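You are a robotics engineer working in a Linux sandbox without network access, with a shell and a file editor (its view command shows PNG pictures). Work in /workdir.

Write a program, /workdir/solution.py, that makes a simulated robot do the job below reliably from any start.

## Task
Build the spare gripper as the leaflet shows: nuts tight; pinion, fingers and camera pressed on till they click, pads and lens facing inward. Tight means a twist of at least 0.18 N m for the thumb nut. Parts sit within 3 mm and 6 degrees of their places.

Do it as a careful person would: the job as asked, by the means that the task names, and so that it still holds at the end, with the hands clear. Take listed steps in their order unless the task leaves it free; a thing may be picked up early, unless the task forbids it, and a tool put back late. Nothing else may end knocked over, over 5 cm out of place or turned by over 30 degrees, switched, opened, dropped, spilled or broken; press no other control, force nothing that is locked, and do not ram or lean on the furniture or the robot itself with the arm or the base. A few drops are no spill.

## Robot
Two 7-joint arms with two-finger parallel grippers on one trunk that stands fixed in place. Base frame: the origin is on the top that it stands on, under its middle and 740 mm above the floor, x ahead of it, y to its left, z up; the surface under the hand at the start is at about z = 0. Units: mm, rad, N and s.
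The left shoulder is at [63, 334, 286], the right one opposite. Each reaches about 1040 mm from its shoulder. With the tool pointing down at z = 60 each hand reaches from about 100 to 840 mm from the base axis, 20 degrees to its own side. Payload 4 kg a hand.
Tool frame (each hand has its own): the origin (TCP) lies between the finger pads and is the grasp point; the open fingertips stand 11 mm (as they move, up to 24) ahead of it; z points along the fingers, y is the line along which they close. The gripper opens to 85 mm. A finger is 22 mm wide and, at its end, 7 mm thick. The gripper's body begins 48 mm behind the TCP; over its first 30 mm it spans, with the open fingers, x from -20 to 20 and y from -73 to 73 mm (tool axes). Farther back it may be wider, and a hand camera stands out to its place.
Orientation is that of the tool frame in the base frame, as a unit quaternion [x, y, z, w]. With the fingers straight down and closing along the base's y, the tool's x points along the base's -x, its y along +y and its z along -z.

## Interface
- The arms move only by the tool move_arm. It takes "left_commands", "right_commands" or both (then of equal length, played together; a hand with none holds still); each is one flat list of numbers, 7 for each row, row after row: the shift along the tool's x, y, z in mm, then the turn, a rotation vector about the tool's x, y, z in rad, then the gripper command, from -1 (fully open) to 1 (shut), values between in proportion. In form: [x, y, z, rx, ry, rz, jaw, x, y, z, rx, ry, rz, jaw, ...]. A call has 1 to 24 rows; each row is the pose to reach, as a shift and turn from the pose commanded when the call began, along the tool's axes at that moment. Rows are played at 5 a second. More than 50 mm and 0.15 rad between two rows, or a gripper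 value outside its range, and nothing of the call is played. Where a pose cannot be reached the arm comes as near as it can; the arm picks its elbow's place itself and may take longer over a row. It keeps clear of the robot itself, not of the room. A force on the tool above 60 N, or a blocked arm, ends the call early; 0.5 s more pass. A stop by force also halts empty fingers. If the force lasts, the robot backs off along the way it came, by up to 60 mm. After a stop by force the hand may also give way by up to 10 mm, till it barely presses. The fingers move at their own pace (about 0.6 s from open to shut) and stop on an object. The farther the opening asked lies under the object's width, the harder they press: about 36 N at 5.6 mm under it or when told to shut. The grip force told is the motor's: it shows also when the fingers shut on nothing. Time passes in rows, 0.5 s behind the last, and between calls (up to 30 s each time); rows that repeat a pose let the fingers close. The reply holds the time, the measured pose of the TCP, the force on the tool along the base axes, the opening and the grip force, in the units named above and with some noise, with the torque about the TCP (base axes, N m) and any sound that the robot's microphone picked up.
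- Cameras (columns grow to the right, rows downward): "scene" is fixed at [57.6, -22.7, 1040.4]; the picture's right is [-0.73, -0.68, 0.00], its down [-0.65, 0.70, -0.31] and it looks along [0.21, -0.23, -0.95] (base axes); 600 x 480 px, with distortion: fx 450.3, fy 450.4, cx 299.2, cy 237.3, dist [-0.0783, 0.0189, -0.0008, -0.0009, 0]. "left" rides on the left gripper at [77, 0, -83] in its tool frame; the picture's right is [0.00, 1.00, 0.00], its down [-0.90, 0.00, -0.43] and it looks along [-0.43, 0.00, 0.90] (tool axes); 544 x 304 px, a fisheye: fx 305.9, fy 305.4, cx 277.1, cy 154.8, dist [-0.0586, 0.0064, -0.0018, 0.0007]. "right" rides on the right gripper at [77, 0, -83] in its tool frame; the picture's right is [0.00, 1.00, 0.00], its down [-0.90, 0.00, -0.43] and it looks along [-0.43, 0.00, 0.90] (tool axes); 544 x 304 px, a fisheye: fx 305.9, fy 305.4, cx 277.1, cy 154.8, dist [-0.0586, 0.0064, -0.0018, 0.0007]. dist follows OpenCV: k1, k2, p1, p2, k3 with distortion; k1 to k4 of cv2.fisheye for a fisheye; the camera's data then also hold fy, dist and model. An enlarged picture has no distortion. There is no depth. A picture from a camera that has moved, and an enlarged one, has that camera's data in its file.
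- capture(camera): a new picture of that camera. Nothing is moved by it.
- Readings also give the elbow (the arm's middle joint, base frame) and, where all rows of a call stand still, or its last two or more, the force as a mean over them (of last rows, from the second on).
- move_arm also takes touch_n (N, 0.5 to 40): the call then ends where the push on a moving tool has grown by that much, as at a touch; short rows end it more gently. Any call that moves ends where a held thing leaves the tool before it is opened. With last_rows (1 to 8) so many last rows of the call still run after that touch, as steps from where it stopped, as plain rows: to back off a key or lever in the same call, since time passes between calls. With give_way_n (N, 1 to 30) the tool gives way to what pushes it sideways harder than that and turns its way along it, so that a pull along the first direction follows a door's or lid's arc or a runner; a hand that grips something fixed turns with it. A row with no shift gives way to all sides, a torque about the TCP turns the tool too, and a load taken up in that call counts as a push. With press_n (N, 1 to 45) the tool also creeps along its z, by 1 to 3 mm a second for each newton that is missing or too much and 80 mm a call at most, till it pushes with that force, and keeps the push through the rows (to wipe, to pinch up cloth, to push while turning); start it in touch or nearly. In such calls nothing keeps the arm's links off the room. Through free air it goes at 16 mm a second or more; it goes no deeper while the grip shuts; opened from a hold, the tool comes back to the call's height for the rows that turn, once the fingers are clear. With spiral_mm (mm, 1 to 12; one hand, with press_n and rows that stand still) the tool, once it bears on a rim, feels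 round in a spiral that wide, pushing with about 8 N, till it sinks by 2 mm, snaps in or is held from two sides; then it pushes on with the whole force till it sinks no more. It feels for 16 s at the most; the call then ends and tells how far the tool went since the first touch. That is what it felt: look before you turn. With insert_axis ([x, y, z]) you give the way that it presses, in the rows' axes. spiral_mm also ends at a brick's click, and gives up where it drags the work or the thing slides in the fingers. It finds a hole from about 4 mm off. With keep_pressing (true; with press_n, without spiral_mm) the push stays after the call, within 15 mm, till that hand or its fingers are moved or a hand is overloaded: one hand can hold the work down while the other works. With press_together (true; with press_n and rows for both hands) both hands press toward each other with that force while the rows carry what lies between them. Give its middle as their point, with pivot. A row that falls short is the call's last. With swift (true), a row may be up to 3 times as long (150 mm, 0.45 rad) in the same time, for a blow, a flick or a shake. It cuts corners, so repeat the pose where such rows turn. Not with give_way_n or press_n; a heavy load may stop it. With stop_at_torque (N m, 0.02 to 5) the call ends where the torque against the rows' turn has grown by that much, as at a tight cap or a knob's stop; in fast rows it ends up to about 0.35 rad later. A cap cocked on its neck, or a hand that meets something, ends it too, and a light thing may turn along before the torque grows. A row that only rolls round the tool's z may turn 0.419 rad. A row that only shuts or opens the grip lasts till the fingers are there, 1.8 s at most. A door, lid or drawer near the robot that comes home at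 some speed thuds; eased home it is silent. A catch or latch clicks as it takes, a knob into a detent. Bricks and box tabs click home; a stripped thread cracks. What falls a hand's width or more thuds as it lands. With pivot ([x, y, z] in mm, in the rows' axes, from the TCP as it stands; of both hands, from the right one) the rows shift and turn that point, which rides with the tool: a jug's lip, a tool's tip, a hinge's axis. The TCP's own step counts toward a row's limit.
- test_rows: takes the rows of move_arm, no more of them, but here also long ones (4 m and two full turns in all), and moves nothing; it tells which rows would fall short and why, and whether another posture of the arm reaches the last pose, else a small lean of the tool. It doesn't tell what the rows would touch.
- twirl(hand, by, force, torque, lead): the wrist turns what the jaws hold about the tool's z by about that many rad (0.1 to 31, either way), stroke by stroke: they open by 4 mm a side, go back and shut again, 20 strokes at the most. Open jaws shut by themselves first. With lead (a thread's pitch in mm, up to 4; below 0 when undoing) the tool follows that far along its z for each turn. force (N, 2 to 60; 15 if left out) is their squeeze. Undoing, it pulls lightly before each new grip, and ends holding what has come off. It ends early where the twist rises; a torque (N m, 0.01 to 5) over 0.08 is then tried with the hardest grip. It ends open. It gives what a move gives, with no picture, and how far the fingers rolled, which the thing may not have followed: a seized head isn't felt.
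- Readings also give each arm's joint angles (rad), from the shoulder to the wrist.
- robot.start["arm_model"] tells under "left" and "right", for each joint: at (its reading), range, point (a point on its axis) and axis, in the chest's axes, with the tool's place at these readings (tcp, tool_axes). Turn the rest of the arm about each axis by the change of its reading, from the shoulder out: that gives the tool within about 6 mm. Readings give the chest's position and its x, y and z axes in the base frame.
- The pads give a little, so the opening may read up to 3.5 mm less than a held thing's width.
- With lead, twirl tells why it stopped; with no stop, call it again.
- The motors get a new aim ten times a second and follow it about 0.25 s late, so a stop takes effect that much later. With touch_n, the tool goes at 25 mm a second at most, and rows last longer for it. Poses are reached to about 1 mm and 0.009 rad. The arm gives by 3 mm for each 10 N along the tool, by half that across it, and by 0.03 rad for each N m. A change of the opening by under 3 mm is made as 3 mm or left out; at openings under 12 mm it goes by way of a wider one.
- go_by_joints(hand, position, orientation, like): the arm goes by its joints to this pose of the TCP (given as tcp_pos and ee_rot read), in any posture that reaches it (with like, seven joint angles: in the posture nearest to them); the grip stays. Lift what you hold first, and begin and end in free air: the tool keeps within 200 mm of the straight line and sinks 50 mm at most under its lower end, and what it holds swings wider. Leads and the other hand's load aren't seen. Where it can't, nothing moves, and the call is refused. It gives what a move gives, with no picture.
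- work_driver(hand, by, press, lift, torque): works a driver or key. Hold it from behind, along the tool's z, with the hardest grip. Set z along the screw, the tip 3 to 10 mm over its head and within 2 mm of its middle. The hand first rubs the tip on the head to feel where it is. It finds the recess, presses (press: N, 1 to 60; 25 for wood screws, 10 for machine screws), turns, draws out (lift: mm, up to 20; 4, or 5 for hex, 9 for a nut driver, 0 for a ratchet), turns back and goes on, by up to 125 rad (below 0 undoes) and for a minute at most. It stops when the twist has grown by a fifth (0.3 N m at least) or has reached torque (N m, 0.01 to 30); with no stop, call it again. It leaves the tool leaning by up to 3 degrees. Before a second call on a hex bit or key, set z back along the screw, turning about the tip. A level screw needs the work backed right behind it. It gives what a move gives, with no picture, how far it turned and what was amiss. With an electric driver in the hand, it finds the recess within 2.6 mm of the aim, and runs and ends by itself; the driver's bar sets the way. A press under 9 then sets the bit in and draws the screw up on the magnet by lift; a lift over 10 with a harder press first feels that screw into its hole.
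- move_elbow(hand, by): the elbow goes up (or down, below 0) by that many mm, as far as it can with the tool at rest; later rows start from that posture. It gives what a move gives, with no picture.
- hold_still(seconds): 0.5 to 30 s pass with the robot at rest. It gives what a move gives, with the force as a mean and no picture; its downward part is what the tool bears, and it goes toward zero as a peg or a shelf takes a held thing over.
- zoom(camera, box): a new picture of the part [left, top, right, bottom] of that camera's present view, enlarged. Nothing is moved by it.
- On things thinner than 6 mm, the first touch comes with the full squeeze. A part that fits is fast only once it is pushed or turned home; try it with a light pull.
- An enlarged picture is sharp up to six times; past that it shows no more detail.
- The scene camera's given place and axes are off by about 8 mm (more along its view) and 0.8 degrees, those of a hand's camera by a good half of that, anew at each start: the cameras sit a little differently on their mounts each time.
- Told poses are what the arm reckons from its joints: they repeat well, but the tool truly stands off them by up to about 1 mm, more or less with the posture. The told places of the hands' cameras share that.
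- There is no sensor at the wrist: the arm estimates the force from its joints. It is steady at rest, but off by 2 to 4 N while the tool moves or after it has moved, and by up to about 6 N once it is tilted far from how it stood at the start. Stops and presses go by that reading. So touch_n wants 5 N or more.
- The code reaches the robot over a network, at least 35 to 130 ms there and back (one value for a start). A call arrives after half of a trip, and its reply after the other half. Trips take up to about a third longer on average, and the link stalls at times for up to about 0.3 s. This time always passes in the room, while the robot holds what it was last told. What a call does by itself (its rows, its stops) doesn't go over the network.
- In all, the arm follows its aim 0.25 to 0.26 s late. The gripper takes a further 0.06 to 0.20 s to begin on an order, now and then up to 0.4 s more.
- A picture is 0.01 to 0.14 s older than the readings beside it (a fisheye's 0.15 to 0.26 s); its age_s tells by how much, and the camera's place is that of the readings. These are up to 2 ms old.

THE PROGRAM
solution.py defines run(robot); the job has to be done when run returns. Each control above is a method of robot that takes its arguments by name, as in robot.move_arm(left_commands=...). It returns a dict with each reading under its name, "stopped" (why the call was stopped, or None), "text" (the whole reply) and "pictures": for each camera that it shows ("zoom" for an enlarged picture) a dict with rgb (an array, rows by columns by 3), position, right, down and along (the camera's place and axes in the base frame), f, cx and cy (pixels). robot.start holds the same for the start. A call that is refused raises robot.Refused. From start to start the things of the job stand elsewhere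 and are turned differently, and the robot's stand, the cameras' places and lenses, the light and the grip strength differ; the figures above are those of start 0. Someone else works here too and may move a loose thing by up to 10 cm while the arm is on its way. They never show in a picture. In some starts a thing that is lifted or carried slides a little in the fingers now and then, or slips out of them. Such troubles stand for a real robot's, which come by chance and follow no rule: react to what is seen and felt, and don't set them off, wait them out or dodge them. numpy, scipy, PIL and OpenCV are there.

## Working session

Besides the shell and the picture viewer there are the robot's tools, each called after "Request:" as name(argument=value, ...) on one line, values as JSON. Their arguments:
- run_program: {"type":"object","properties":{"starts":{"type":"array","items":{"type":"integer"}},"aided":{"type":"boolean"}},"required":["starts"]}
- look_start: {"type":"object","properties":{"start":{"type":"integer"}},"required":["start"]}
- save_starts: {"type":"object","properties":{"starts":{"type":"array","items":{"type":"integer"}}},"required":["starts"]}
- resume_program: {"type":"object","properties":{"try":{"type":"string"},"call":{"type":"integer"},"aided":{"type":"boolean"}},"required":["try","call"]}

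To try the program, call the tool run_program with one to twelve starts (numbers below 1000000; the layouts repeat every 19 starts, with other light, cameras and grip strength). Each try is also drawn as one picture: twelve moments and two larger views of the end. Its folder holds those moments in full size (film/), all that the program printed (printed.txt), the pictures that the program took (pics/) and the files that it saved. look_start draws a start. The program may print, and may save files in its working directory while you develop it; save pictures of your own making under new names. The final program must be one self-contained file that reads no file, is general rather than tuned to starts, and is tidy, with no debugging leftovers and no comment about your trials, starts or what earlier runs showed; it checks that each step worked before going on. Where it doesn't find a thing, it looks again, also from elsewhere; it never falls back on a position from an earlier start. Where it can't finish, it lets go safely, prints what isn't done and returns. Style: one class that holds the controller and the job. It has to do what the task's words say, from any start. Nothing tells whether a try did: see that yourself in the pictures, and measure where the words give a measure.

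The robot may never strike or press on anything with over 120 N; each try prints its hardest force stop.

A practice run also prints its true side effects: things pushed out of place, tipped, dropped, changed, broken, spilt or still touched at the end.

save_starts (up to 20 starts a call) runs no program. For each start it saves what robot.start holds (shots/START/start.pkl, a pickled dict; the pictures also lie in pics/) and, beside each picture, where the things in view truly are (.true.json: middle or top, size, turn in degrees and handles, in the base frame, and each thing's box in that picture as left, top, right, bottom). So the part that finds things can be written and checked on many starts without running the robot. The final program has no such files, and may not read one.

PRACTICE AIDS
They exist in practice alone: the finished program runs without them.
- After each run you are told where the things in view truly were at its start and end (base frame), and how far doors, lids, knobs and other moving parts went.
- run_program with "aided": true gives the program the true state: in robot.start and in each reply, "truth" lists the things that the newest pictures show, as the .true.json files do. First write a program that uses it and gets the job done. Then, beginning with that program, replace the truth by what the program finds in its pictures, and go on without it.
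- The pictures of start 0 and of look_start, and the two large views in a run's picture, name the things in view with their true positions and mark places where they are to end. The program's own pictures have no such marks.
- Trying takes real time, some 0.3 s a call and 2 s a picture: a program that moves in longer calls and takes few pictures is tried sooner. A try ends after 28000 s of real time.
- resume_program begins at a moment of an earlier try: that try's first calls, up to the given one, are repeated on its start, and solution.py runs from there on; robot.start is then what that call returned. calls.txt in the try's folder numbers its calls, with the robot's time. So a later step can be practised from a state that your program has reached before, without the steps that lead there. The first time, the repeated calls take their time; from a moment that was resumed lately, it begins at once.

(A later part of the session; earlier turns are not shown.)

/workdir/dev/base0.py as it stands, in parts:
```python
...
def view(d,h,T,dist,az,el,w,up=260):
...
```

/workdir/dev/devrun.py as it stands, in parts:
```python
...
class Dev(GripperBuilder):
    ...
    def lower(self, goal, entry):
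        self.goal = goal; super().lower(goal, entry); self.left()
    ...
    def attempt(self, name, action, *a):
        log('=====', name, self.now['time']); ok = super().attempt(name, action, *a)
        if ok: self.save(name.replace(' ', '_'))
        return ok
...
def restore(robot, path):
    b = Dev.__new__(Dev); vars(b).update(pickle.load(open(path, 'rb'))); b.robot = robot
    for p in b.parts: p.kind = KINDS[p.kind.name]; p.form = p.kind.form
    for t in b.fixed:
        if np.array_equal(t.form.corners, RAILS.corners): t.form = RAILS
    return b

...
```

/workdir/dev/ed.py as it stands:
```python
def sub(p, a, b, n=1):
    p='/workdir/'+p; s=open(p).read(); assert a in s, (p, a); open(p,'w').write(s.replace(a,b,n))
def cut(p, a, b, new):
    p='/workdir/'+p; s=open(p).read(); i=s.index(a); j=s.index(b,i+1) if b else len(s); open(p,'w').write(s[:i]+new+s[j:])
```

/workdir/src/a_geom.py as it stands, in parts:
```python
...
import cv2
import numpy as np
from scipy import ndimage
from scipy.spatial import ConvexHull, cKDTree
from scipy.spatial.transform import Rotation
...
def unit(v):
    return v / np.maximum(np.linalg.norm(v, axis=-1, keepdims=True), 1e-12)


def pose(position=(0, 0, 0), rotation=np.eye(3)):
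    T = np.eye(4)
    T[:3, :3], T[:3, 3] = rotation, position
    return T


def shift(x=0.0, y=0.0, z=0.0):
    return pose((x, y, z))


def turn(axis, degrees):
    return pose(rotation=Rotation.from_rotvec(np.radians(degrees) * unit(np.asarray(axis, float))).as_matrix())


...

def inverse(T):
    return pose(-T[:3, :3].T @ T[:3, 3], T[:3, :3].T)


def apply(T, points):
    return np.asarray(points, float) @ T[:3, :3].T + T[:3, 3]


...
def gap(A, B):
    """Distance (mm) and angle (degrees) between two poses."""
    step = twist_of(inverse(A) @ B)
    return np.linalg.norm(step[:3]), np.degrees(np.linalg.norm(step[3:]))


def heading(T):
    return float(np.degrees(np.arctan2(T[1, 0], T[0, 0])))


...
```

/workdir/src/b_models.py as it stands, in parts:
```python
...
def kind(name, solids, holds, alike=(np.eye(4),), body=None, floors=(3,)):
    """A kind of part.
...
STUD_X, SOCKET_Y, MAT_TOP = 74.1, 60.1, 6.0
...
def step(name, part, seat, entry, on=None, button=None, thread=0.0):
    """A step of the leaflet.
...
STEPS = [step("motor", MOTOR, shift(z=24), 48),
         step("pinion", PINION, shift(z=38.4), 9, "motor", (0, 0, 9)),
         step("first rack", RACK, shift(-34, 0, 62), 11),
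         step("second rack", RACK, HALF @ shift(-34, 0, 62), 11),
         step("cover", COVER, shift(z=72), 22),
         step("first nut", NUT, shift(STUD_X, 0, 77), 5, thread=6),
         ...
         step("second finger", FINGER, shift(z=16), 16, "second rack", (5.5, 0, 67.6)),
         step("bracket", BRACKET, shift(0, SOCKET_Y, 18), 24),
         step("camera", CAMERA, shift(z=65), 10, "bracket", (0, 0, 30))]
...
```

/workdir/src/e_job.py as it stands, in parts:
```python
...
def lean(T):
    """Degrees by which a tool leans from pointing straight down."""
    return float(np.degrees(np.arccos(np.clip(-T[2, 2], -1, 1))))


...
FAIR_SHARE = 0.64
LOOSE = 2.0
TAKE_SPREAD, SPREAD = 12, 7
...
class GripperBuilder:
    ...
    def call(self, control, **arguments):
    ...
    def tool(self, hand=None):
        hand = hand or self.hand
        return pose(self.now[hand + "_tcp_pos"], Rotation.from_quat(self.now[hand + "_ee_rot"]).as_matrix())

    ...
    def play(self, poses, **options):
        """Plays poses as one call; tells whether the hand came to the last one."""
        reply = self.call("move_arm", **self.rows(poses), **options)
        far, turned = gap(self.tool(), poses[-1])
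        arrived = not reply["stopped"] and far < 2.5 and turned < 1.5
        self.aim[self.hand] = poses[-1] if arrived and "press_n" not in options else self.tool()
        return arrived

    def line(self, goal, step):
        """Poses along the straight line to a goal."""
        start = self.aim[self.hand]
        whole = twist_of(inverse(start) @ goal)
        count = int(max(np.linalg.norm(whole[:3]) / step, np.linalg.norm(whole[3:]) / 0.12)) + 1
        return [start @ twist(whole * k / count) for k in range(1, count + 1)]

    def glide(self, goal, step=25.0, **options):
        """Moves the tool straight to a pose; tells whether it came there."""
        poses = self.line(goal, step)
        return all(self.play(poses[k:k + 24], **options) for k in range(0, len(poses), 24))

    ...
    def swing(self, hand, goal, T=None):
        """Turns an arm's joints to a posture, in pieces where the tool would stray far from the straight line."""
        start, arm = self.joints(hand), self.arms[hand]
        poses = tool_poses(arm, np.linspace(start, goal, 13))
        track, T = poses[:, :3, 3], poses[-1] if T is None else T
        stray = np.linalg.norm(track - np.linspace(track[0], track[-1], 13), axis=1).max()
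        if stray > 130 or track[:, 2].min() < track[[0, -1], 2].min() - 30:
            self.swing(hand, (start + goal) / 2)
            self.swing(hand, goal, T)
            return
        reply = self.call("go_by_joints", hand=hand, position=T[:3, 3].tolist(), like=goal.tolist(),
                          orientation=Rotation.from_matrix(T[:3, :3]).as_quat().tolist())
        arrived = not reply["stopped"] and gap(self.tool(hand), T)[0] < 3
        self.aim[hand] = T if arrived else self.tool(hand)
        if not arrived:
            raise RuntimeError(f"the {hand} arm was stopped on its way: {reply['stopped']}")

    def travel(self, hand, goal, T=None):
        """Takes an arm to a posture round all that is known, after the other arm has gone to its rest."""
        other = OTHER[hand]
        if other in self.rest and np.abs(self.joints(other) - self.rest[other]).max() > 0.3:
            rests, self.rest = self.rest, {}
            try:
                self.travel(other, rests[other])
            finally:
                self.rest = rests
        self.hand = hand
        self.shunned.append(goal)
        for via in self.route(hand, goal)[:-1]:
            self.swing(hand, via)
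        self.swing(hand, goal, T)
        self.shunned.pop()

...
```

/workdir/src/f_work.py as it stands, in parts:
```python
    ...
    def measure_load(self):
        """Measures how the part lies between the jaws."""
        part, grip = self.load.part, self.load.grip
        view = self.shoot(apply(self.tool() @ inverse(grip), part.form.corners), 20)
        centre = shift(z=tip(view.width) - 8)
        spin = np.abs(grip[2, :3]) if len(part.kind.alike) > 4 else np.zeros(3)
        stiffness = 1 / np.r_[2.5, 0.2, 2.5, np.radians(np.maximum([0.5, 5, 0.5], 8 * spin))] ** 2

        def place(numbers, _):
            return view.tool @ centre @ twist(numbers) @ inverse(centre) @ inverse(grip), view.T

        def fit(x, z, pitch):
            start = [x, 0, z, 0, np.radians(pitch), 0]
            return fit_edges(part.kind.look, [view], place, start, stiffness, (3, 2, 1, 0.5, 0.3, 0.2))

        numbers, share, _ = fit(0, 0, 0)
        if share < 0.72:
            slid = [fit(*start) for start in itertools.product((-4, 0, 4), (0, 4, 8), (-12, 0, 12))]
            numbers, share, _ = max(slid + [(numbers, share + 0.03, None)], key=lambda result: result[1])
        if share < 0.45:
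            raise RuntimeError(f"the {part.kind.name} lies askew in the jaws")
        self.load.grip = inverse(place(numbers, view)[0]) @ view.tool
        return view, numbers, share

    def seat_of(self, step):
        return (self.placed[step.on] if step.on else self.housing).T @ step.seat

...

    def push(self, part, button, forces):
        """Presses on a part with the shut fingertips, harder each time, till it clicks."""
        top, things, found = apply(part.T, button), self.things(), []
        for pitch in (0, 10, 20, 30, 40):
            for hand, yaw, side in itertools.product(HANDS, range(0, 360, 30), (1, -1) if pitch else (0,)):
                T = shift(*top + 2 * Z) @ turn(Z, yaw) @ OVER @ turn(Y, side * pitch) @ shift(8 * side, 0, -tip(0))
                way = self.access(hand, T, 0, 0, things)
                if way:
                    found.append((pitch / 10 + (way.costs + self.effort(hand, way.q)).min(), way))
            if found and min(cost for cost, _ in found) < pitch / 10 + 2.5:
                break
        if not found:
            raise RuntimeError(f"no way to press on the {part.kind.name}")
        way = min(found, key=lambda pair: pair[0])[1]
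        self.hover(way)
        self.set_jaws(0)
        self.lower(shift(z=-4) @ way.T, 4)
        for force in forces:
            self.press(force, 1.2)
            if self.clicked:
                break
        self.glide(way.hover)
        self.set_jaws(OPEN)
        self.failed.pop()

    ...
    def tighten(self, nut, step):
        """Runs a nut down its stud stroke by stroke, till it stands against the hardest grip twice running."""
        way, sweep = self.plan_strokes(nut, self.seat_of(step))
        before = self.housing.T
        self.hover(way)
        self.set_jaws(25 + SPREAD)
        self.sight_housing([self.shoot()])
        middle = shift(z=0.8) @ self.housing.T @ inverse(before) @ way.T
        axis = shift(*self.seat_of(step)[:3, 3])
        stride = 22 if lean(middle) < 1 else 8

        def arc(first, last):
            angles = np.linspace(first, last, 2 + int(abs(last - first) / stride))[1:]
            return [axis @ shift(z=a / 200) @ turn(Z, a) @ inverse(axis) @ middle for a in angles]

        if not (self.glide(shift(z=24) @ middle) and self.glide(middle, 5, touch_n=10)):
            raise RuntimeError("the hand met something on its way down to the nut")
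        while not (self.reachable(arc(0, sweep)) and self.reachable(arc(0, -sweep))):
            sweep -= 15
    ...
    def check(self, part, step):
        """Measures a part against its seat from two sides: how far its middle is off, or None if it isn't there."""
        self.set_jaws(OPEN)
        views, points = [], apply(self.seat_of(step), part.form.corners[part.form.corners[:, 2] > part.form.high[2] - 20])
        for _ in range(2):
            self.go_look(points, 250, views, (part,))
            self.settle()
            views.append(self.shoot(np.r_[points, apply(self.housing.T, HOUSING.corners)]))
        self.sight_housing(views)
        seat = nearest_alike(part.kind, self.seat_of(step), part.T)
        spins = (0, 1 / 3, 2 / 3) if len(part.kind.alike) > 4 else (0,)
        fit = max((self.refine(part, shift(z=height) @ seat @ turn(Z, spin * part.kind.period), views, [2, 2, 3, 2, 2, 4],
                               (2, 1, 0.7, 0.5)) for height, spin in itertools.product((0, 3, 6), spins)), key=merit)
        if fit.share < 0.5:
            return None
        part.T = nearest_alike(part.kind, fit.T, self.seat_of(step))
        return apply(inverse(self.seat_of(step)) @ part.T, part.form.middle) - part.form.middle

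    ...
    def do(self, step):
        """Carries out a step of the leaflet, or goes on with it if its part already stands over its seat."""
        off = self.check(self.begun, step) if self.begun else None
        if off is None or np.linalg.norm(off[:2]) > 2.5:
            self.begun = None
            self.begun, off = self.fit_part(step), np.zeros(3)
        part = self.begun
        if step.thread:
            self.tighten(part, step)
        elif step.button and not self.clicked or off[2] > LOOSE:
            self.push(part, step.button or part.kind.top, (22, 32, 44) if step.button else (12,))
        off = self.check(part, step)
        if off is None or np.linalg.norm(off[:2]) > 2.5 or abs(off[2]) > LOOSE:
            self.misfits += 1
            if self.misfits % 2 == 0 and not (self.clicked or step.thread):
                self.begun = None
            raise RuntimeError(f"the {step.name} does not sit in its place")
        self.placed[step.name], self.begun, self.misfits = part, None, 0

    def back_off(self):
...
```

```bash
cd /workdir; cat src/c_vision.py src/d_arm.py; ls; ls tries 2>/dev/null | tail -20
```

```text
# ---------------------------------------------------------------- pictures and edge fitting

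def make_view(picture, mount=np.eye(4)):
    """A picture with its camera; mount corrects the camera's told place."""
    axes = Rotation.from_matrix(np.c_[picture["right"], picture["down"], picture["along"]]).as_matrix()
    told = pose(picture["position"], axes)
    image = cv2.GaussianBlur(np.log(picture["rgb"].astype(np.float32) + 12), (0, 0), 0.7)
    return Record(rgb=picture["rgb"], image=image, told=told, T=told @ mount, model=picture.get("model"),
                  f=np.array([picture["f"], picture.get("fy", picture["f"])]),
                  centre=np.array([picture["cx"], picture["cy"]]), dist=picture.get("dist"),
                  size=np.array(picture["rgb"].shape[1::-1]), blinds=[])


def project(view, points):
    """Pixels of base-frame points; far outside the picture for points behind the camera."""
    local = apply(inverse(view.T), points)
    xy = local[..., :2] / np.maximum(local[..., 2:], 1e-3)
    r = np.maximum(np.linalg.norm(xy, axis=-1, keepdims=True), 1e-9)
    if view.model == "fisheye":
        a, k = np.arctan(r), view.dist
        xy = xy / r * a * (1 + k[0] * a ** 2 + k[1] * a ** 4 + k[2] * a ** 6 + k[3] * a ** 8)
    elif view.model == "radial":
        xy = xy * (1 + view.dist[0] * np.minimum(r, 1.2) ** 2 + view.dist[1] * np.minimum(r, 1.2) ** 4)
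    return np.clip(np.where(local[..., 2:] > 1, xy * view.f + view.centre, -1e4), -1e4, 1e4)


def within(view, pixels, margin=0.0):
    return ((pixels >= margin) & (pixels <= view.size - 1 - margin)).all(-1)


def sample(image, pixels):
    pixels = pixels.astype(np.float32)
    return cv2.remap(image, pixels[..., 0], pixels[..., 1], cv2.INTER_LINEAR, borderMode=cv2.BORDER_REPLICATE)


def hidden(view, points, blinds):
    """Which points lie behind one of the (shape, pose) pairs."""
    behind = np.zeros(len(points), bool)
    for form, T in blinds:
        back = inverse(T)
        eye = apply(back, view.T[:3, 3])
        rays = apply(back, points) - eye
        to_middle = form.middle - eye
        near = np.flatnonzero(np.linalg.norm(np.cross(unit(rays), to_middle), axis=1) < form.radius)
        if len(near):
            behind[near] |= cast(form, eye, rays[near])[0] < 1 - 0.5 / np.linalg.norm(rays[near], axis=1)
    return behind


def outline(form, T, view, blinds=(), spacing=7.0):
    """Points on those edges of a shape that the view should show, about `spacing` pixels apart."""
    eye = apply(inverse(T), view.T[:3, 3])
    a, b = form.corners[form.edges[:, 0]], form.corners[form.edges[:, 1]]
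    scale = view.f[0] / np.linalg.norm(form.middle - eye)
    length = np.linalg.norm(np.cross(b - a, unit((a + b) / 2 - eye)), axis=1) * scale
    counts = np.where(length > 3.5, np.maximum(np.round(length / spacing), 1), 0).astype(int)
    edge = np.repeat(np.arange(len(a)), counts)
    part = (np.arange(len(edge)) - np.repeat(np.cumsum(counts) - counts, counts) + 0.5) / counts[edge]
    points = a[edge] + part[:, None] * (b - a)[edge]
    keep = within(view, project(view, apply(T, points)), 4)
    points, along = points[keep], unit((b - a)[edge[keep]])
    rays = points - eye
    aside = unit(np.cross(rays, along)) * max(0.12, 0.5 / scale)
    (t0, f0), (t1, f1) = cast(form, eye, rays - aside), cast(form, eye, rays + aside)
    far = np.linalg.norm(rays, axis=1)
    d0, d1 = (np.minimum(t0, 9) - 1) * far, (np.minimum(t1, 9) - 1) * far
    slack = 0.5 + 4 * np.linalg.norm(aside, axis=1)
    bend = (form.planes[f0, :3] * form.planes[f1, :3]).sum(1)
    rim = np.isinf(t0) != np.isinf(t1)
    step = (np.abs(d0 - d1) > 2 * slack) & (np.abs(form.planes[f0] - form.planes[f1]).max(1) > 0.05)
    painted = form.paints[f0] != form.paints[f1]
    keep = (np.abs(np.minimum(d0, d1)) < slack) & (rim | step | painted | (bend < 0.8))
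    keep[keep] = ~hidden(view, apply(T, points[keep]), list(view.blinds) + list(blinds))
    return Record(points=points[keep], along=along[keep])


def find_edges(view, marks, T, reach):
    """Looks across each mark for the picture's edges, up to `reach` pixels to either side."""
    pixels = project(view, apply(T, marks.points))
    tangent = unit(project(view, apply(T, marks.points + 0.2 * marks.along)) - pixels)
    normal = tangent[:, ::-1] * [1, -1]
    offsets = np.arange(-reach - 2, reach + 3, dtype=float)
    line = pixels[:, None] + offsets[:, None] * normal[:, None]
    profile = sum(sample(view.image, line + k * tangent[:, None]) for k in (-2.4, -1.2, 0, 1.2, 2.4)) / 5
    slope = np.linalg.norm(profile[:, 2:] - profile[:, :-2], axis=2) / 2
    before, here, after = slope[:, :-2], slope[:, 1:-1], slope[:, 2:]
    place = offsets[2:-2] + 0.5 * (before - after) / np.minimum(before - 2 * here + after, -1e-9)
    ground = np.percentile(slope, 25, axis=1)[:, None]
    strength = np.where((here >= before) & (here > after), np.clip((here - 1.5 * ground - 0.008) / 0.05, 0, 1), 0)
    strength = np.where(here > 0.3 * ndimage.maximum_filter1d(here, 9, axis=1), strength, 0)
    return Record(pixels=pixels, normal=normal, place=np.where(strength > 0, place, 0), strength=strength)


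def match(found, moved, spread):
    """For marks that have moved by so many pixels: the offset of the likeliest edge, and the trust in it."""
    miss = found.place - moved[:, None]
    fit = found.strength / (1 + (miss / spread) ** 2) ** 2
    best = fit.argmax(1)[:, None]
    return np.take_along_axis(miss, best, 1)[:, 0], np.take_along_axis(fit, best, 1)[:, 0]


def fit_edges(form, views, place, start, stiffness, schedule, blinds=()):
    """Adjusts numbers till a shape's edges lie on those of the pictures.

    place(numbers, view) gives the shape's pose and the camera's; stiffness holds the numbers near zero;
    schedule lists the search widths in mm. Returns the numbers, the share of the edges that were met,
    and the length of all edges in view.
    """
    numbers = np.array(start, float)
    share = length = 0.0

    def pixels(values, view, marks):
        T, view.T = place(values, view)
        return project(view, apply(T, marks.points))

    for width in schedule:
        sights, length = [], 0.0
        for view in views:
            T, view.T = place(numbers, view)
            scale = view.f[0] / np.linalg.norm(apply(T, form.middle) - view.T[:3, 3])
            spacing = max(7.0, form.radius * scale / 30)
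            marks = outline(form, T, view, blinds, spacing)
            if len(marks.points) > 5:
                length += len(marks.points) * spacing / scale
                reach = int(np.clip(width * scale * 1.5, 4, 60))
                found = find_edges(view, marks, T, reach)
                slopes = np.stack([((pixels(numbers + d, view, marks) - found.pixels) * found.normal).sum(1) / 1e-4
                                   for d in 1e-4 * np.eye(len(numbers))], 1)
                sights.append((found, slopes, max(width * scale, 1.6)))
        if not sights:
            break
        change = np.zeros(len(numbers))
        for narrowing in (1.0, 1.0, 0.8, 0.6, 0.5):
            firmness, pull, met = np.diag(stiffness + 1e-9), -stiffness * (numbers + change), []
            for found, slopes, spread in sights:
                moved = slopes @ change
                miss, trust = match(found, moved, spread * narrowing)
                weight = trust / (spread * narrowing) ** 2 / 4
                firmness += (slopes.T * weight) @ slopes
                pull += slopes.T @ (weight * miss)
                met.append(np.sqrt(match(found, moved, max(spread, 2.0))[1]))
            change += np.linalg.solve(firmness, pull)
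        numbers += change
        share = float(np.concatenate(met).mean())
    for view in views:
        view.T = place(numbers, view)[1]
    return numbers, share, length


def fit_pose(form, T, views, slack, schedule, blinds=()):
    """Fits a shape's pose; slack gives how far it may be off (mm and degrees, in base axes about its middle).

    Of several pictures each may see it shifted a little, since the arm's readings are off with its posture.
    """
    middle = shift(*apply(T, form.middle))
    local, count = inverse(middle) @ T, len(views) if len(views) > 1 else 0
    stiffness = 1 / np.r_[np.array(slack) * np.r_[1, 1, 1, [np.pi / 180] * 3], [0.6] * 2 * count] ** 2
    order = {id(view): k for k, view in enumerate(views)}

    def place(numbers, view):
        aside = view.T[:3, :2] @ numbers[6:].reshape(-1, 2)[order[id(view)]] if count else np.zeros(3)
        return shift(*aside) @ middle @ twist(numbers) @ local, view.T

    numbers, share, length = fit_edges(form, views, place, np.zeros(len(stiffness)), stiffness, schedule, blinds)
    return Record(T=middle @ twist(numbers) @ local, share=share, length=length)


def edge_maps(view, reach):
    """For six directions: how clear an edge lies across that direction within `reach` pixels of each pixel."""
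    gx, gy = (cv2.Sobel(view.image, cv2.CV_32F, *order) / 8 for order in ((1, 0), (0, 1)))
    xx, xy, yy = (gx * gx).sum(2), (gx * gy).sum(2), (gy * gy).sum(2)
    slope = np.sqrt(cv2.GaussianBlur(xx + yy, (0, 0), 1))
    strength = np.clip((slope - 1.5 * np.median(slope) - 0.008) / 0.04, 0, 1)
    direction = np.arctan2(cv2.GaussianBlur(2 * xy, (0, 0), 1), cv2.GaussianBlur(xx - yy, (0, 0), 1))
    brush = cv2.getStructuringElement(cv2.MORPH_ELLIPSE, (2 * int(reach) + 1,) * 2)
    return np.array([cv2.GaussianBlur(cv2.dilate(strength * (np.cos(direction - k * np.pi / 3) > 0.77), brush), (0, 0),
                                      max(reach / 2, 0.8)) for k in range(6)])


def edge_scores(view, maps, marks, T, shifts):
    """For each shift of a shape's pose: the summed strength of the picture's edges under its marks."""
    points = apply(T, marks.points)
    tangent = project(view, apply(T, marks.points + 0.2 * marks.along)) - project(view, points)
    bins = np.round(np.arctan2(tangent[:, 0], -tangent[:, 1]) * 6 / np.pi).astype(int) % 6
    pixels = np.clip(project(view, points + shifts[:, None]).round().astype(int), 0, view.size - 1)
    return maps[bins, pixels[..., 1], pixels[..., 0]].sum(1)


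def fit_mount(sights):
    """The camera's pose on the hand from pictures of the pads, and the share of their edges that it explains."""
    pad = shape(moved(shift(y=-5.5, z=-tip(11)), pad_solids(11)))
    grid, scores = np.mgrid[-14:15, -14:15, -18:19:2].reshape(3, -1).T, 0
    for view in sights:
        view.T = CAMERA_PLACE
        marks = outline(pad, view.pad, view, spacing=20)
        scores = scores + edge_scores(view, edge_maps(view, view.f[0] / 200), marks, view.pad, -grid @ CAMERA_TURN.T)
    step, share, _ = fit_edges(pad, sights, lambda s, view: (view.pad, CAMERA_PLACE @ twist(s)),
                               np.r_[grid[scores.argmax()], 0, 0, 0], 1 / np.repeat([8, 0.012], 3) ** 2,
                               (2, 1, 0.6, 0.4, 0.3))
    return CAMERA_PLACE @ twist(step), share
# ---------------------------------------------------------------- arm kinematics

# Balls that cover an arm: (link, height over the shoulder with the arm straight up, radius), then the hand's.
ARM_BALLS = [(2, h, 50) for h in (150, 220, 290, 355)] + [(3, 421, 62)] + [(4, h, 48) for h in (490, 555, 620, 680)]
ARM_BALLS += [(5, 735, 54), (6, 790, 48)]
HAND_BALLS = [(0, 0, -215, 47), (0, 0, -165, 44), (0, 0, -120, 42), (0, 0, -75, 42), (-44, 0, -99, 28),
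              (80, 0, -98, 28), (0, 0, 6, 21)]
HAND_BALLS += [(x, s * y, z, r) for s in (1, -1) for x, y, z, r in
               ((58, 25, -151, 33), (0, 46, -72, 30), (0, 50, -38, 26), (0, 46, -4, 19), (0, 22, 6, 21))]
SWIVELS = np.radians([0, -12, 12, -25, 25, -40, 40, -58, 58])
JOINT_MARGIN = np.array([0.12, 0.1, 0.12, 0.035, 0.12, 0.07, 0.14])


def make_arm(model, chest):
    """An arm's joints as they lie when it stands straight up."""
    points, axes, T = [], [], chest
    for point, axis, reading in zip(model["point"], model["axis"], model["at"]):
        points.append(apply(T, point))
        axes.append(unit(T[:3, :3] @ axis))
        T = T @ shift(*point) @ turn(axis, -np.degrees(reading)) @ shift(*-np.array(point))
    points, axes = np.array(points), np.array(axes)
    tool = T @ pose(model["tcp"], Rotation.from_matrix(np.array(model["tool_axes"]).T).as_matrix())
    spins = np.array([np.cross(np.eye(3), axis) for axis in axes])
    heights = points[:, 2]
    balls = [(link, [*points[link, :2], heights[1] + height], r) for link, height, r in ARM_BALLS]
    balls += [(6, apply(tool, ball[:3]), ball[3]) for ball in HAND_BALLS]
    return Record(points=points, spins=spins, signs=np.sign(axes.sum(1)), limits=np.array(model["range"]),
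                  tool=shift(*-points[6]) @ tool, shoulder=np.r_[points[0, :2], heights[1]],
                  upper=heights[3] - heights[1], fore=heights[5] - heights[3], hand=tool[2, 3] - heights[5],
                  links=np.array([b[0] for b in balls]), radii=np.array([b[2] for b in balls], float),
                  balls=np.array([b[1] - points[b[0]] for b in balls]))


def link_poses(arm, q):
    """The poses of the seven links for rows of joint angles."""
    sin, cos = np.sin(q)[..., None, None], np.cos(q)[..., None, None]
    T = np.tile(np.eye(4), (len(q), 7, 1, 1))
    T[..., :3, :3] += sin * arm.spins + (1 - cos) * (arm.spins @ arm.spins)
    T[..., :3, 3] = np.diff(arm.points, axis=0, prepend=np.zeros((1, 3)))
    for i in range(1, 7):
        T[:, i] = T[:, i - 1] @ T[:, i]
    return T


def tool_poses(arm, q):
    return link_poses(arm, q)[:, 6] @ arm.tool


def ball_centres(arm, q):
    T = link_poses(arm, q)[:, arm.links]
    return (T[..., :3, :3] @ arm.balls[..., None])[..., 0] + T[..., :3, 3]


def three_angles(R, sign):
    """Turns about z, y and z that make up the rotations; sign is that of the middle one."""
    return np.c_[np.arctan2(sign * R[:, 1, 2], sign * R[:, 0, 2]), sign * np.arccos(np.clip(R[:, 2, 2], -1, 1)),
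                 np.arctan2(sign * R[:, 2, 1], -sign * R[:, 2, 0])]


def postures(arm, T):
    """Rows of joint angles that reach a tool pose: each place of the elbow, each way of shoulder and wrist."""
    swivel, shoulder, wrist = np.array(list(itertools.product(SWIVELS, (1, -1), (1, -1)))).T
    reach = np.tile(T[:3, 3] - arm.hand * T[:3, 2] - arm.shoulder, (len(swivel), 1))
    if not 200 < np.linalg.norm(reach[0]) < arm.upper + arm.fore:
        return np.zeros((0, 7))
    for _ in range(3):
        far, along = np.linalg.norm(reach, axis=1, keepdims=True), unit(reach)
        up = unit(Z - along[:, 2:] * along)
        out = np.cos(swivel)[:, None] * up + np.sin(swivel)[:, None] * np.cross(along, up)
        cos = np.clip((arm.upper ** 2 + far ** 2 - arm.fore ** 2) / (2 * arm.upper * far), -1, 0.9999)
        upper = cos * along + np.sqrt(1 - cos ** 2) * out
        fore, hinge = unit(reach - arm.upper * upper), np.cross(out, along)
        frames = [np.stack([np.cross(hinge, link), hinge, link], 2) for link in (upper, fore)]
        left_over = frames[1].transpose(0, 2, 1) @ T[:3, :3] @ arm.tool[:3, :3].T
        q = arm.signs * np.c_[three_angles(frames[0], shoulder), np.arccos(np.clip((upper * fore).sum(1), -1, 1)),
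                              three_angles(left_over, wrist)]
        miss = T[:3, 3] - tool_poses(arm, q)[:, :3, 3]
        reach = reach + miss
    return q[(leeway(arm, q) > 0).all(1) & (np.linalg.norm(miss, axis=1) < 4) & (q[:, 3] > 0.3)]


def leeway(arm, q):
    """How far each joint may still turn."""
    return np.minimum(q - arm.limits[:, 0], arm.limits[:, 1] - q) - JOINT_MARGIN


def strain(arm, q):
    """How awkward postures are: near a joint's end, with the elbow aside, or with the wrist straight or turned over."""
    links = link_poses(arm, q)
    near_end = np.maximum(1 - leeway(arm, q) / (4 * JOINT_MARGIN), 0) ** 2
    return (1.5 * near_end.sum(1) + 2 * np.abs(links[:, 3, 2, 1]) + 0.25 * np.abs(q[:, [2, 4]]).sum(1)
            + 4 * np.maximum(0.5 - np.abs(q[:, 5]), 0) + 3 * np.maximum(0.7 - q[:, 3], 0))


def chain(start, rings):
    """Through how many of the sets of postures an arm can go on from a posture in small steps."""
    for count, q in enumerate(rings):
        change = np.abs(q - start).max(1)
        if not len(q) or change.min() > 0.75:
            return count
        start = q[change.argmin()]
    return len(rings)
dev
pics
runs
shots
solution.py
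src
start0
```

```bash
cd /workdir; ls runs | tail -8; grep -h -B1 "SWING" runs/020*/log.txt | cut -c1-420; grep "SAVED second_finger" runs/020*/log.txt
```

```text
019_start0
019_start11
019_start16
019_start3
020_start0
020_start1
020_start2
020_start4
  #695 go_by_joints was refused: it found no way there; nothing moved
SWING left [0.997, 0.508, 0.105, 1.745, 0.826, 0.26, 0.014] [0.91, 0.257, 0.24, 1.898, 1.362, -0.801, -0.268] [0.653, -0.386, 1.178, 1.557, 0.363, 1.728, -0.494]
SWING left [0.997, 0.508, 0.105, 1.745, 0.826, 0.26, 0.014] [0.91, 0.257, 0.24, 1.898, 1.362, -0.801, -0.268] [0.653, -0.386, 1.178, 1.557, 0.363, 1.728, -0.494]
--
  #697 go_by_joints was refused: it found no way there; nothing moved
SWING left [0.997, 0.508, 0.105, 1.745, 0.826, 0.26, 0.014] [1.064, 0.889, 0.027, 1.378, 1.484, -0.12, -0.826] [0.653, -0.386, 1.18, 1.557, 0.363, 1.728, -0.494]
--
  #607 go_by_joints was refused: it found no way there; nothing moved
SWING right [-0.424, 0.592, 0.262, 2.07, 1.934, -0.915, 0.19] [0.557, 0.519, 0.123, 1.887, 1.177, 0.195, -0.029] [0.124, -0.346, 0.559, 1.721, 0.182, 1.712, -0.351]
--
  #90 go_by_joints was refused: it found no way there; nothing moved
SWING left [0.635, 0.597, -0.023, 1.71, -1.112, 0.136, 0.119] [1.003, 0.645, 0.0, 2.15, -2.077, -0.91, 0.433] [1.686, -0.546, -1.105, 1.508, -0.508, 1.859, 0.784]
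--
STOPPED 859 go_by_joints stopped (right hand): the held thing left the tool; the commanded pose is now the measured one
SWING right [0.302, 0.276, 0.021, 2.065, -0.012, 0.803, -0.424] [0.907, 0.113, 0.0, 2.161, -0.001, 0.863, 0.661] [0.138, -0.342, 0.565, 1.716, 0.187, 1.719, -0.361]
runs/020_start0/log.txt:SAVED second_finger call 750
runs/020_start1/log.txt:SAVED second_finger call 777
runs/020_start2/log.txt:SAVED second_finger call 756
runs/020_start4/log.txt:SAVED second_finger call 902
```

```bash
cd /workdir; for d in runs/020*; do echo $d; grep -h "CHECK" $d/log.txt | cut -c1-150 | head -12; done; ls runs/020_start0 | grep -v "^f[0-9]" 
```

```text
runs/020_start0
CHECK 28 motor [0.09 0.68 0.25] tilt 0.8 share 0.86 clicked False TRUE [-0.2  0.3 -0.1] tilt 0
CHECK 37 pinion [0.7  1.05 2.01] tilt 0.5 share 0.79 clicked False TRUE [ 0.2 -0.1 -0.6] tilt 0
CHECK 39 pinion [0.41 0.74 0.79] tilt 0.5 share 0.84 clicked True TRUE [ 0.3 -0.3 -0.5] tilt 0
CHECK 47 first rack [0.3  0.83 1.19] tilt 0.1 share 0.80 clicked False TRUE [-0.2 -0.3 -0.7] tilt 0
CHECK 55 second rack [-0.09  0.09  0.28] tilt 0.0 share 0.86 clicked False TRUE [ 0.1  0.4 -1.1] tilt 0
CHECK 63 cover [-0.09  0.74  0.14] tilt 0.1 share 0.91 clicked False TRUE [ 0.2 -0.4  0.4] tilt 0
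CHECK 72 first nut [-0.13 -0.22  2.15] tilt 0.2 share 0.96 clicked False TRUE [ 0.7  0.3 -0.7] tilt 0
CHECK 75 first nut [-0.1  -0.06  1.18] tilt 0.4 share 0.94 clicked False TRUE [ 0.7  0.4 -1.1] tilt 0
CHECK 84 second nut [0.01 0.49 1.13] tilt 0.5 share 0.97 clicked False TRUE [-0.1 -0.2 -0.3] tilt 0
CHECK 87 second nut [0.07 0.36 0.5 ] tilt 0.4 share 0.98 clicked False TRUE [-0.1 -0.1 -0.7] tilt 0
CHECK 106 first finger [-0.34 -0.32 -0.15] tilt 0.2 share 0.51 clicked True TRUE [ 0.3  2.4 -0.7] tilt 0
CHECK 125 second finger [-0.83 -0.69  0.71] tilt 0.2 share 0.87 clicked True TRUE [-0.1  0.  -1. ] tilt 0
runs/020_start1
CHECK 26 motor [-0.28  0.56  0.7 ] tilt 1.6 share 0.87 clicked False TRUE [ 0.2 -0.2 -0.7] tilt 0
CHECK 35 pinion [ 0.05 -0.16  0.24] tilt 1.3 share 0.73 clicked True TRUE [ 0.7 -0.1 -0.5] tilt 0
CHECK 43 first rack [0.   0.24 1.52] tilt 0.0 share 0.75 clicked False TRUE [ 0.7  0.  -1.5] tilt 0
CHECK 51 second rack [-1.36 -0.29  1.74] tilt 0.1 share 0.78 clicked False TRUE [-0.2  0.4 -0.8] tilt 0
CHECK 59 cover [0.01 0.81 0.51] tilt 0.1 share 0.91 clicked False TRUE [ 0.5  0.1 -0. ] tilt 0
CHECK 68 first nut [-0.1  -0.    1.23] tilt 0.2 share 0.97 clicked False TRUE [ 0.3 -0.2 -0.9] tilt 0
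CHECK 71 first nut [-0.09  0.17  1.02] tilt 0.1 share 0.96 clicked False TRUE [ 0.5  0.  -1.3] tilt 0
CHECK 80 second nut [-0.12  0.19  2.49] tilt 0.5 share 0.91 clicked False TRUE [ 0.3  0.4 -0.9] tilt 0
CHECK 83 second nut [-0.13  0.06  2.08] tilt 0.6 share 0.87 clicked False TRUE [ 0.3  0.3 -1.3] tilt 0
CHECK 86 second nut [-0.11  0.1   2.2 ] tilt 0.5 share 0.88 clicked False TRUE [ 0.2  0.3 -1.6] tilt 0
CHECK 88 second nut [-0.13  0.18  1.81] tilt 0.5 share 0.89 clicked False TRUE [ 0.3  0.4 -1.3] tilt 0
CHECK 91 second nut [-0.16  0.08  2.23] tilt 0.5 share 0.88 clicked False TRUE [ 0.3  0.3 -1.6] tilt 0
runs/020_start2
CHECK 27 motor [-0.3   0.85  1.07] tilt 0.4 share 0.91 clicked False TRUE [ 0.1 -0.8 -0.7] tilt 0
CHECK 36 pinion [ 0.98  0.68 -0.1 ] tilt 0.5 share 0.83 clicked True TRUE [-0.3 -0.9 -0.3] tilt 0
CHECK 44 first rack [-0.56  0.07  1.16] tilt 0.2 share 0.76 clicked False TRUE [ 0.7 -0.7 -0.7] tilt 0
CHECK 52 second rack [0.45 0.15 1.72] tilt 0.4 share 0.76 clicked False TRUE [ 0.2 -0.3 -1.6] tilt 0
CHECK 60 cover [0.01 0.32 0.16] tilt 0.1 share 0.92 clicked False TRUE [-0.4 -0.3  1.1] tilt 0
CHECK 69 first nut [ 0.28 -0.15  2.41] tilt 0.3 share 0.93 clicked False TRUE [ 0.1 -0.6 -0.9] tilt 0
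CHECK 72 first nut [-0.09  0.03  1.03] tilt 0.3 share 0.96 clicked False TRUE [-0.1 -0.6 -0.6] tilt 0
CHECK 81 second nut [0.05 0.05 0.88] tilt 0.5 share 0.90 clicked False TRUE [ 0.6 -0.1 -0.3] tilt 0
CHECK 84 second nut [ 0.15 -0.03  1.56] tilt 0.6 share 0.90 clicked False TRUE [ 0.5 -0.1 -0.8] tilt 0
CHECK 87 second nut [-0.16  0.2   1.24] tilt 0.2 share 0.84 clicked False TRUE [ 0.9 -0.2 -0.5] tilt 0
CHECK 111 first finger [-1.86 -0.12 -0.23] tilt 0.1 share 0.78 clicked True TRUE [ 0.2 -0.9 -1. ] tilt 0
CHECK 120 second finger [-0.68 -0.7  -0.66] tilt 0.4 share 0.78 clicked True TRUE [-0.2 -0.3 -0.8] tilt 0
runs/020_start4
CHECK 34 motor [-0.21  0.66  1.01] tilt 1.3 share 0.83 clicked False TRUE [ 0.1 -0.6 -0.8] tilt 0
CHECK 43 pinion [-0.32  0.83  0.05] tilt 0.7 share 0.75 clicked True TRUE [ 0.  -0.7 -0.4] tilt 0
CHECK 51 first rack [-0.63  0.16  1.88] tilt 0.1 share 0.75 clicked False TRUE [-0.3  0.1 -1.4] tilt 0
CHECK 59 second rack [-0.72 -0.49  1.44] tilt 0.2 share 0.78 clicked False TRUE [ 0.3 -0.9 -0.8] tilt 0
CHECK 67 cover [ 0.84  0.78 -0.36] tilt 0.2 share 0.86 clicked False TRUE [ 0.4 -0.9  1.5] tilt 0
CHECK 76 first nut [-0.18  0.08  1.64] tilt 0.8 share 0.89 clicked False TRUE [ 0.3  0.1 -1.3] tilt 0
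CHECK 79 first nut [-0.22 -0.03  1.16] tilt 0.5 share 0.92 clicked False TRUE [-0.1 -0.4 -0.7] tilt 0
CHECK 95 second nut [-0.07  0.16  2.42] tilt 0.2 share 0.94 clicked False TRUE [ 0.4  0.1 -0.6] tilt 0
CHECK 98 second nut [-0.17  0.01  2.1 ] tilt 0.2 share 0.92 clicked False TRUE [ 0.8 -0.1 -0.9] tilt 0
CHECK 100 second nut [ 0.02 -0.02  1.03] tilt 0.4 share 0.90 clicked False TRUE [ 0.4 -0.2 -0.8] tilt 0
CHECK 103 second nut [-0.19  0.07  2.15] tilt 0.2 share 0.92 clicked False TRUE [ 0.5 -0.2 -1.1] tilt 0
CHECK 106 second nut [0.04 0.26 1.89] tilt 0.3 share 0.93 clicked False TRUE [ 0.6 -0.1 -1.5] tilt 0
calls.txt
clearing_the_hands.pkl
cover.pkl
film
film.png
first_finger.pkl
first_nut.pkl
first_rack.pkl
getting_ready.pkl
log.txt
motor.pkl
pics
pinion.pkl
printed.txt
second_finger.pkl
second_nut.pkl
second_rack.pkl
solution.py
trouble1003.pkl
trouble1063.pkl
trouble1120.pkl
trouble1168.pkl
trouble1181.pkl
trouble126.pkl
trouble350.pkl
trouble518.pkl
trouble695.pkl
trouble697.pkl
trouble797.pkl
trouble852.pkl
trouble906.pkl
trouble946.pkl
```

```bash
cd /workdir; for d in runs/020*; do echo $d; awk '/^=====/{s=$2" "$3} /^plan/{print s, $0} /^load/{print "     ", $0} /^left/{print "        ", $0}' $d/log.txt | grep -A14 "finger" | grep -v "^--" | sed 's/cpu.*//' | cut -c1-130 | awk '/bracket/{exit} {print}'; done | head -150
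```

```text
runs/020_start0
first finger plan 2.47 right leans 11.37 4.69 w 22 to [-233.8    59.76   17.91] 
      load 91 share 0.78 [ 0.59  0.08 -1.13] [-0.05 -0.02 -0.17]
      load 92 share 0.81 [ 0.1  -0.05 -0.12] [-0.13  0.17 -0.02]
         left [ 0.24 -0.03  0.81]
first finger plan 2.36 left leans 2.57 2.81 w 22 to [ -53.8  -160.24   11.91] 
      load 96 share 0.76 [-0.11  0.04  0.4 ] [ 0.17 -0.39  0.21]
      load 97 share 0.76 [-0.13 -0.02 -0.12] [-0.12  1.28  0.16]
         left [0.34 0.04 0.71]
first finger plan 9.64 left leans 39.61 52.55 w 22 to [-33.72   0.77  79.27] 
      load 101 share 0.75 [-0.34  0.01 -0.05] [-0.33 -0.8  -0.14]
      load 102 share 0.73 [-0.11  0.03 -0.03] [-0.05  0.13 -0.05]
         left [-0.5   0.   -0.65]
         left [ 0.54 -0.31  2.59]
         left [2.64 1.58 0.99]
second finger plan 0.83 left leans 2.37 2.81 w 22 to [-233.79   59.71   17.92] 
      load 110 share 0.77 [ 0.21 -0.1  -0.34] [-0.31  0.5   0.08]
      load 111 share 0.81 [-0.06 -0.1   0.17] [-0.21  0.17  0.06]
         left [-0.32  0.53  1.37]
second finger plan 6.14 left leans 32.34 60.00 w 22 to [ -20. -160.    0.] 
      load 115 share 0.77 [ 0.32 -0.02 -0.73] [-0.59  0.38 -0.1 ]
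      load 116 share 0.73 [-0.02 -0.06  0.14] [-0.09  0.07  0.02]
         left [-0.04 -0.13  0.34]
second finger plan 0.46 left leans 0.10 0.13 w 17.70 to [34.04 -0.32 78.2 ] 
      load 120 share 0.84 [-0.35 -0.02  0.5 ] [-0.06  0.92  0.07]
      load 121 share 0.82 [-0.28 -0.03  0.27] [0.1  0.51 0.03]
         left [ 0.38  0.27 -0.06]
         left [0.74 0.02 3.32]
         left [1.84 0.42 2.02]
runs/020_start1
first finger plan 2.50 left leans 2.53 2.81 w 22 to [-33.79 179.53  11.9 ] 
      load 100 share 0.84 [ 0.49  0.09 -0.98] [ 0.31 -0.47 -0.08]
      load 101 share 0.78 [-0.24 -0.05  0.16] [0.09 1.6  0.05]
         left [-0.49  0.24  2.34]
first finger plan 9.10 left leans 47.54 44.92 w 22 to [-34.06  -0.01  79.49] 
      load 105 share 0.87 [ 0.72 -0.22 -0.73] [-1.    2.24  0.95]
      load 106 share 0.89 [-0.18  0.04  0.39] [0.03 0.25 0.03]
         left [-0.38  0.12 16.71]
         left [ 0.12  0.32 16.51]
         left [-0.79  3.02  1.91]
         left [-0.01  0.37  1.62]
         left [ 1.89  0.87 -0.29]
second finger plan 6.17 left leans 32.10 60.00 w 22 to [ 20. 180.  -0.] 
      load 114 share 0.79 [ 0.22 -0.   -0.3 ] [ 0.08 -0.15 -0.14]
      load 115 share 0.76 [ 0.05  0.01 -0.13] [ 0.04  0.08 -0.05]
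         left [0.08 0.05 1.33]
second finger plan 0.47 left leans 0.22 0.18 w 17.70 to [35.39  0.39 79.69] 
      load 119 share 0.81 [-0.11  0.02  0.41] [-0.04  0.54 -0.02]
      load 120 share 0.84 [-0.06  0.    0.3 ] [ 0.01  0.05 -0.04]
         left [0.51 0.09 0.1 ]
         left [-0.08 -0.06  2.65]
         left [1.32 0.44 1.45]
runs/020_start2
first finger plan 6.55 right leans 54.72 37.50 w 22 to [ 20. 180.   0.] 
      load 91 share 0.60 [-0.32 -0.02  1.76] [-0.59  1.21  0.53]
      load 92 share 0.72 [ 1.01 -0.17 -1.64] [-0.75 -1.64  0.6 ]
         left [0.19 0.82 1.93]
first finger plan 6.35 right leans 32.34 60.00 w 22 to [-200.   80.    6.] 
      load 96 share 0.75 [-0.37 -0.07 -0.14] [ 0.34  0.01 -0.19]
      load 97 share 0.73 [ 0.13 -0.02 -0.03] [ 0.2   0.07 -0.1 ]
         left [ 0.05 -0.44  0.73]
first finger plan 6.36 right leans 55.06 37.50 w 22 to [-60. 180.   0.] 
      load 101 share 0.63 [-0.61  0.01  0.68] [-0.41  1.15  0.56]
      load 102 share 0.79 [ 1.01 -0.22 -1.48] [-0.58 -2.34  0.48]
         left [0.41 0.21 1.87]
first finger plan 0.79 right leans 0.09 0.17 w 17.70 to [-34.59  -0.07  79.07] 
      load 106 share 0.78 [-1.09 -0.07  1.84] [0.07 0.9  0.  ]
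      load 107 share 0.74 [-0.37  0.02  0.69] [-0.1   0.49  0.1 ]
         left [-0.3   0.22  0.12]
         left [-0.29  0.32  2.89]
         left [-0.36  1.95  1.49]
second finger plan 1.12 right leans 0.13 0.31 w 17.70 to [33.56 -0.1  79.54] 
      load 115 share 0.72 [-0.76 -0.    0.14] [-0.17  0.58 -0.01]
      load 116 share 0.75 [-0.39 -0.03  0.5 ] [ 0.13  0.69 -0.02]
         left [ 0.03 -0.14 -0.08]
         left [-0.18  0.63  3.14]
         left [-0.39  1.41  1.44]
runs/020_start4
first finger plan 1.37 right leans 2.44 2.81 w 22 to [-13.8  179.51  11.88] 
      load 110 share 0.75 [-0.07  0.08 -0.61] [ 0.18  0.1  -0.16]
      load 111 share 0.88 [-0.47  0.13  0.79] [ 0.4  -0.41  0.06]
         left [ 0.13 -0.03  0.62]
first finger plan 1.78 right leans 2.21 2.81 w 22 to [-193.8   179.51   11.88] 
      load 115 share 0.77 [-0.14 -0.1   0.16] [-0.13 -1.09  0.01]
      load 116 share 0.81 [-1.89 -0.03  1.81] [ 0.04  0.7  -0.15]
         left [-0.27  0.57 -1.59]
first finger plan 6.90 right leans 54.73 37.50 w 22 to [ 20. 180.  -0.] 
      load 120 share 0.66 [-0.49  0.05 -0.01] [-0.45 11.78  0.54]
      load 121 share 0.75 [ 0.8  -0.18 -0.81] [-0.21  1.68  0.19]
      load 122 share 0.80 [ 0.45 -0.2  -1.53] [-0.19 -4.36  0.09]
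         left [ 0.26 -0.13  1.87]
first finger plan 7.04 right leans 54.67 37.50 w 22 to [-160.  180.   -0.] 
      load 126 share 0.73 [ 0.34 -0.2  -1.13] [-0.71  9.02  0.59]
      load 127 share 0.80 [ 0.4  -0.06 -0.73] [-0.08 -1.68  0.07]
      load 128 share 0.79 [ 0.02 -0.03 -0.1 ] [ 0.06  0.02 -0.06]
         left [-0.17  0.37  2.45]
first finger plan 0.18 right leans 0.08 0.11 w 17.70 to [-34.65   0.06  79.92] 
      load 132 share 0.78 [-1.36  0.03  0.38] [-0.14 -0.2   0.13]
      load 133 share 0.79 [-0.68  0.1   0.85] [-0.01  0.88 -0.06]
         left [ 0.15  0.05 -0.58]
         left [0.09 0.74 3.1 ]
         left [-0.82  1.64  1.2 ]
second finger plan 1.43 right leans 0.17 0.25 w 17.70 to [34.72  0.47 79.33] 
      load 141 share 0.74 [-0.03  0.    1.19] [ 0.15 -0.37  0.19]
second finger plan 1.57 right leans 0.21 0.25 w 17.70 to [34.72  0.47 79.33] 
      load 145 share 0.75 [-0.44 -0.05  0.55] [ 0.1   0.25 -0.02]
      load 146 share 0.79 [-0.55  0.13  0.67] [-0.05  0.79  0.05]
         left [ 0.02 -0.63  0.27]
         left [-0.23  0.59  2.84]
         left [-2.03  1.69  1.04]
```

```bash
cd /workdir; cp -r src /workdir/dev/src_020; cat > /tmp/e.py <<'EOF'
exec(open('/workdir/dev/ed.py').read())
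sub('src/a_geom.py', '''def inverse(T):
    return pose(-T[:3, :3].T @ T[:3, 3], T[:3, :3].T)


''', '')
sub('src/a_geom.py', 'import numpy as np\n', 'import numpy as np\nfrom numpy.linalg import inv as inverse\n')
sub('src/b_models.py', 'shift(0, SOCKET_Y, 18), 24)', 'shift(0, SOCKET_Y, 22), 20)')
sub('src/e_job.py', 'LOOSE = 2.0', 'LOOSE = 3.0')
cut('src/e_job.py', '        arrived = not reply["stopped"] and far < 2.5', '    def line(', '''        followed = not reply["stopped"] and "press_n" not in options and far < 6 and turned < 8
        self.aim[self.hand] = poses[-1] if followed else self.tool()
        return followed and far < 2.5 and turned < 1.5

''')
cut('src/e_job.py', '        if stray > 130 or', '    def travel(', '''        if stray < 130 and track[:, 2].min() > track[[0, -1], 2].min() - 30:
            try:
                reply = self.call("go_by_joints", hand=hand, position=T[:3, 3].tolist(), like=goal.tolist(),
                                  orientation=Rotation.from_matrix(T[:3, :3]).as_quat().tolist())
            except RuntimeError:
                if np.abs(goal - start).max() > 0.45:
                    reply = None
                elif self.glide(T):
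                    return
                else:
                    raise
            if reply:
                arrived = not reply["stopped"] and gap(self.tool(hand), T)[0] < 3
                self.aim[hand] = T if arrived else self.tool(hand)
                if not arrived:
                    raise RuntimeError(f"the {hand} arm was stopped on its way: {reply['stopped']}")
                return
        self.swing(hand, (start + goal) / 2)
        self.swing(hand, goal, T)

''')
sub('src/f_work.py', '''        stride = 22 if lean(middle) < 1 else 8
''', '')
sub('src/f_work.py', '/ stride))', '/ 8))')
sub('src/f_work.py', '''        self.load.grip = inverse(place(numbers, view)[0]) @ view.tool
''', '''        ray = unit(apply(inverse(grip), part.form.middle) - self.mount[self.hand][:3, 3])
        if np.linalg.norm(np.cross(numbers[:3], ray)) < 1 and abs(numbers[:3] @ ray) < 3:
            numbers[:3] -= 0.9 * ray * (numbers[:3] @ ray)
        self.load.grip = inverse(place(numbers, view)[0]) @ view.tool
''')
sub('src/f_work.py', '''    def push(self, part, button, forces):
        """Presses on a part with the shut fingertips, harder each time, till it clicks."""
        top, things, found = apply(part.T, button), self.things(), []
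''', '''    def push(self, part, step):
        """Presses on a part with the shut fingertips, harder each time, till it clicks."""
        top, things, found = apply(part.T, step.button or part.kind.top), self.things(), []
        top[2] += max(self.seat_of(step)[2, 3] - part.T[2, 3], 0)
''')
sub('src/f_work.py', 'shift(*top + 2 * Z)', 'shift(*top + 3 * Z)')
sub('src/f_work.py', 'self.lower(shift(z=-4) @ way.T, 4)\n        for force in forces:', 'self.lower(shift(z=-5) @ way.T, 5)\n        for force in (22, 32, 44) if step.button else (12,):')
sub('src/f_work.py', 'self.push(part, step.button or part.kind.top, (22, 32, 44) if step.button else (12,))', 'self.push(part, step)')
sub('src/f_work.py', '(2, 1, 0.7, 0.5)) for height', '(3, 2, 1, 0.7, 0.5)) for height')
sub('src/f_work.py', '''        self.placed[step.name], self.begun, self.misfits = part, None, 0
''', '''        seat = self.seat_of(step)
        part.T = seat @ shift(*off[:2]) @ turn(Z, heading(inverse(seat) @ part.T))
        self.placed[step.name], self.begun, self.misfits = part, None, 0
''')
EOF
python /tmp/e.py; cat > dev/x4.py <<'EOF'
def main(robot):
    s = os.path.basename(os.getcwd()).split('start')[1].split('_')[0]
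    b = restore(robot, '/workdir/runs/020_start%s/second_finger.pkl' % s)
    b.now.update(robot.start)
    all(b.attempt(step.name, b.do, step) for step in STEPS if step.name not in b.placed)
    b.attempt("clearing the hands", b.withdraw)
EOF
python dev/build.py devrun.py x4.py; head -3 runs/020_start0/calls.txt; sed -n '748,752p' runs/020_start0/calls.txt | cut -c1-200; grep -n "#750 \|#749 \|#748 " runs/020_start0/log.txt | cut -c1-120
```

```text
1 1.2 s move_arm
2 2.2 s hold_still
3 2.3 s zoom
748 1215.7 s hold_still
749 1215.8 s zoom
750 1218.8 s go_by_joints
751 1221.5 s go_by_joints
752 1226.2 s go_by_joints
819:  #748 1210.80 go_by l  [-43.34  -2.01 277.41] lean 30 F [0.6, 1.3, 1.9] M [-0.09, 0.22, 0.09] w 84.80 g 0.00 [ 1.22
820:  #749 1211.80 hold_ l {'seconds': 0.5} [-43.24  -1.91 277.21] lean 29 F [0.5, 1.3, 1.9] M [-0.09, 0.2, 0.1] w 84.80
```

```bash
cd /workdir; for s in 0 1 2 4; do d=runs/020_start$s; t=$(grep -A1 "SAVED second_finger" $d/log.txt | tail -1 | awk '{print $NF}'); echo $s $t; awk -v t=$t '$2>t-1.5 && $2<t+3.5' $d/calls.txt; done
```

```text
0 1211.80
744 1210.8 s go_by_joints
745 1211.8 s hold_still
746 1211.9 s zoom
747 1214.7 s go_by_joints
1 1340.90
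772 1339.8 s go_by_joints
773 1340.9 s hold_still
774 1341.0 s zoom
2 1260.50
750 1259.5 s go_by_joints
751 1260.5 s hold_still
752 1260.6 s zoom
4 1428.10
896 1427.0 s go_by_joints
897 1428.1 s hold_still
898 1428.1 s zoom
899 1430.8 s go_by_joints
```

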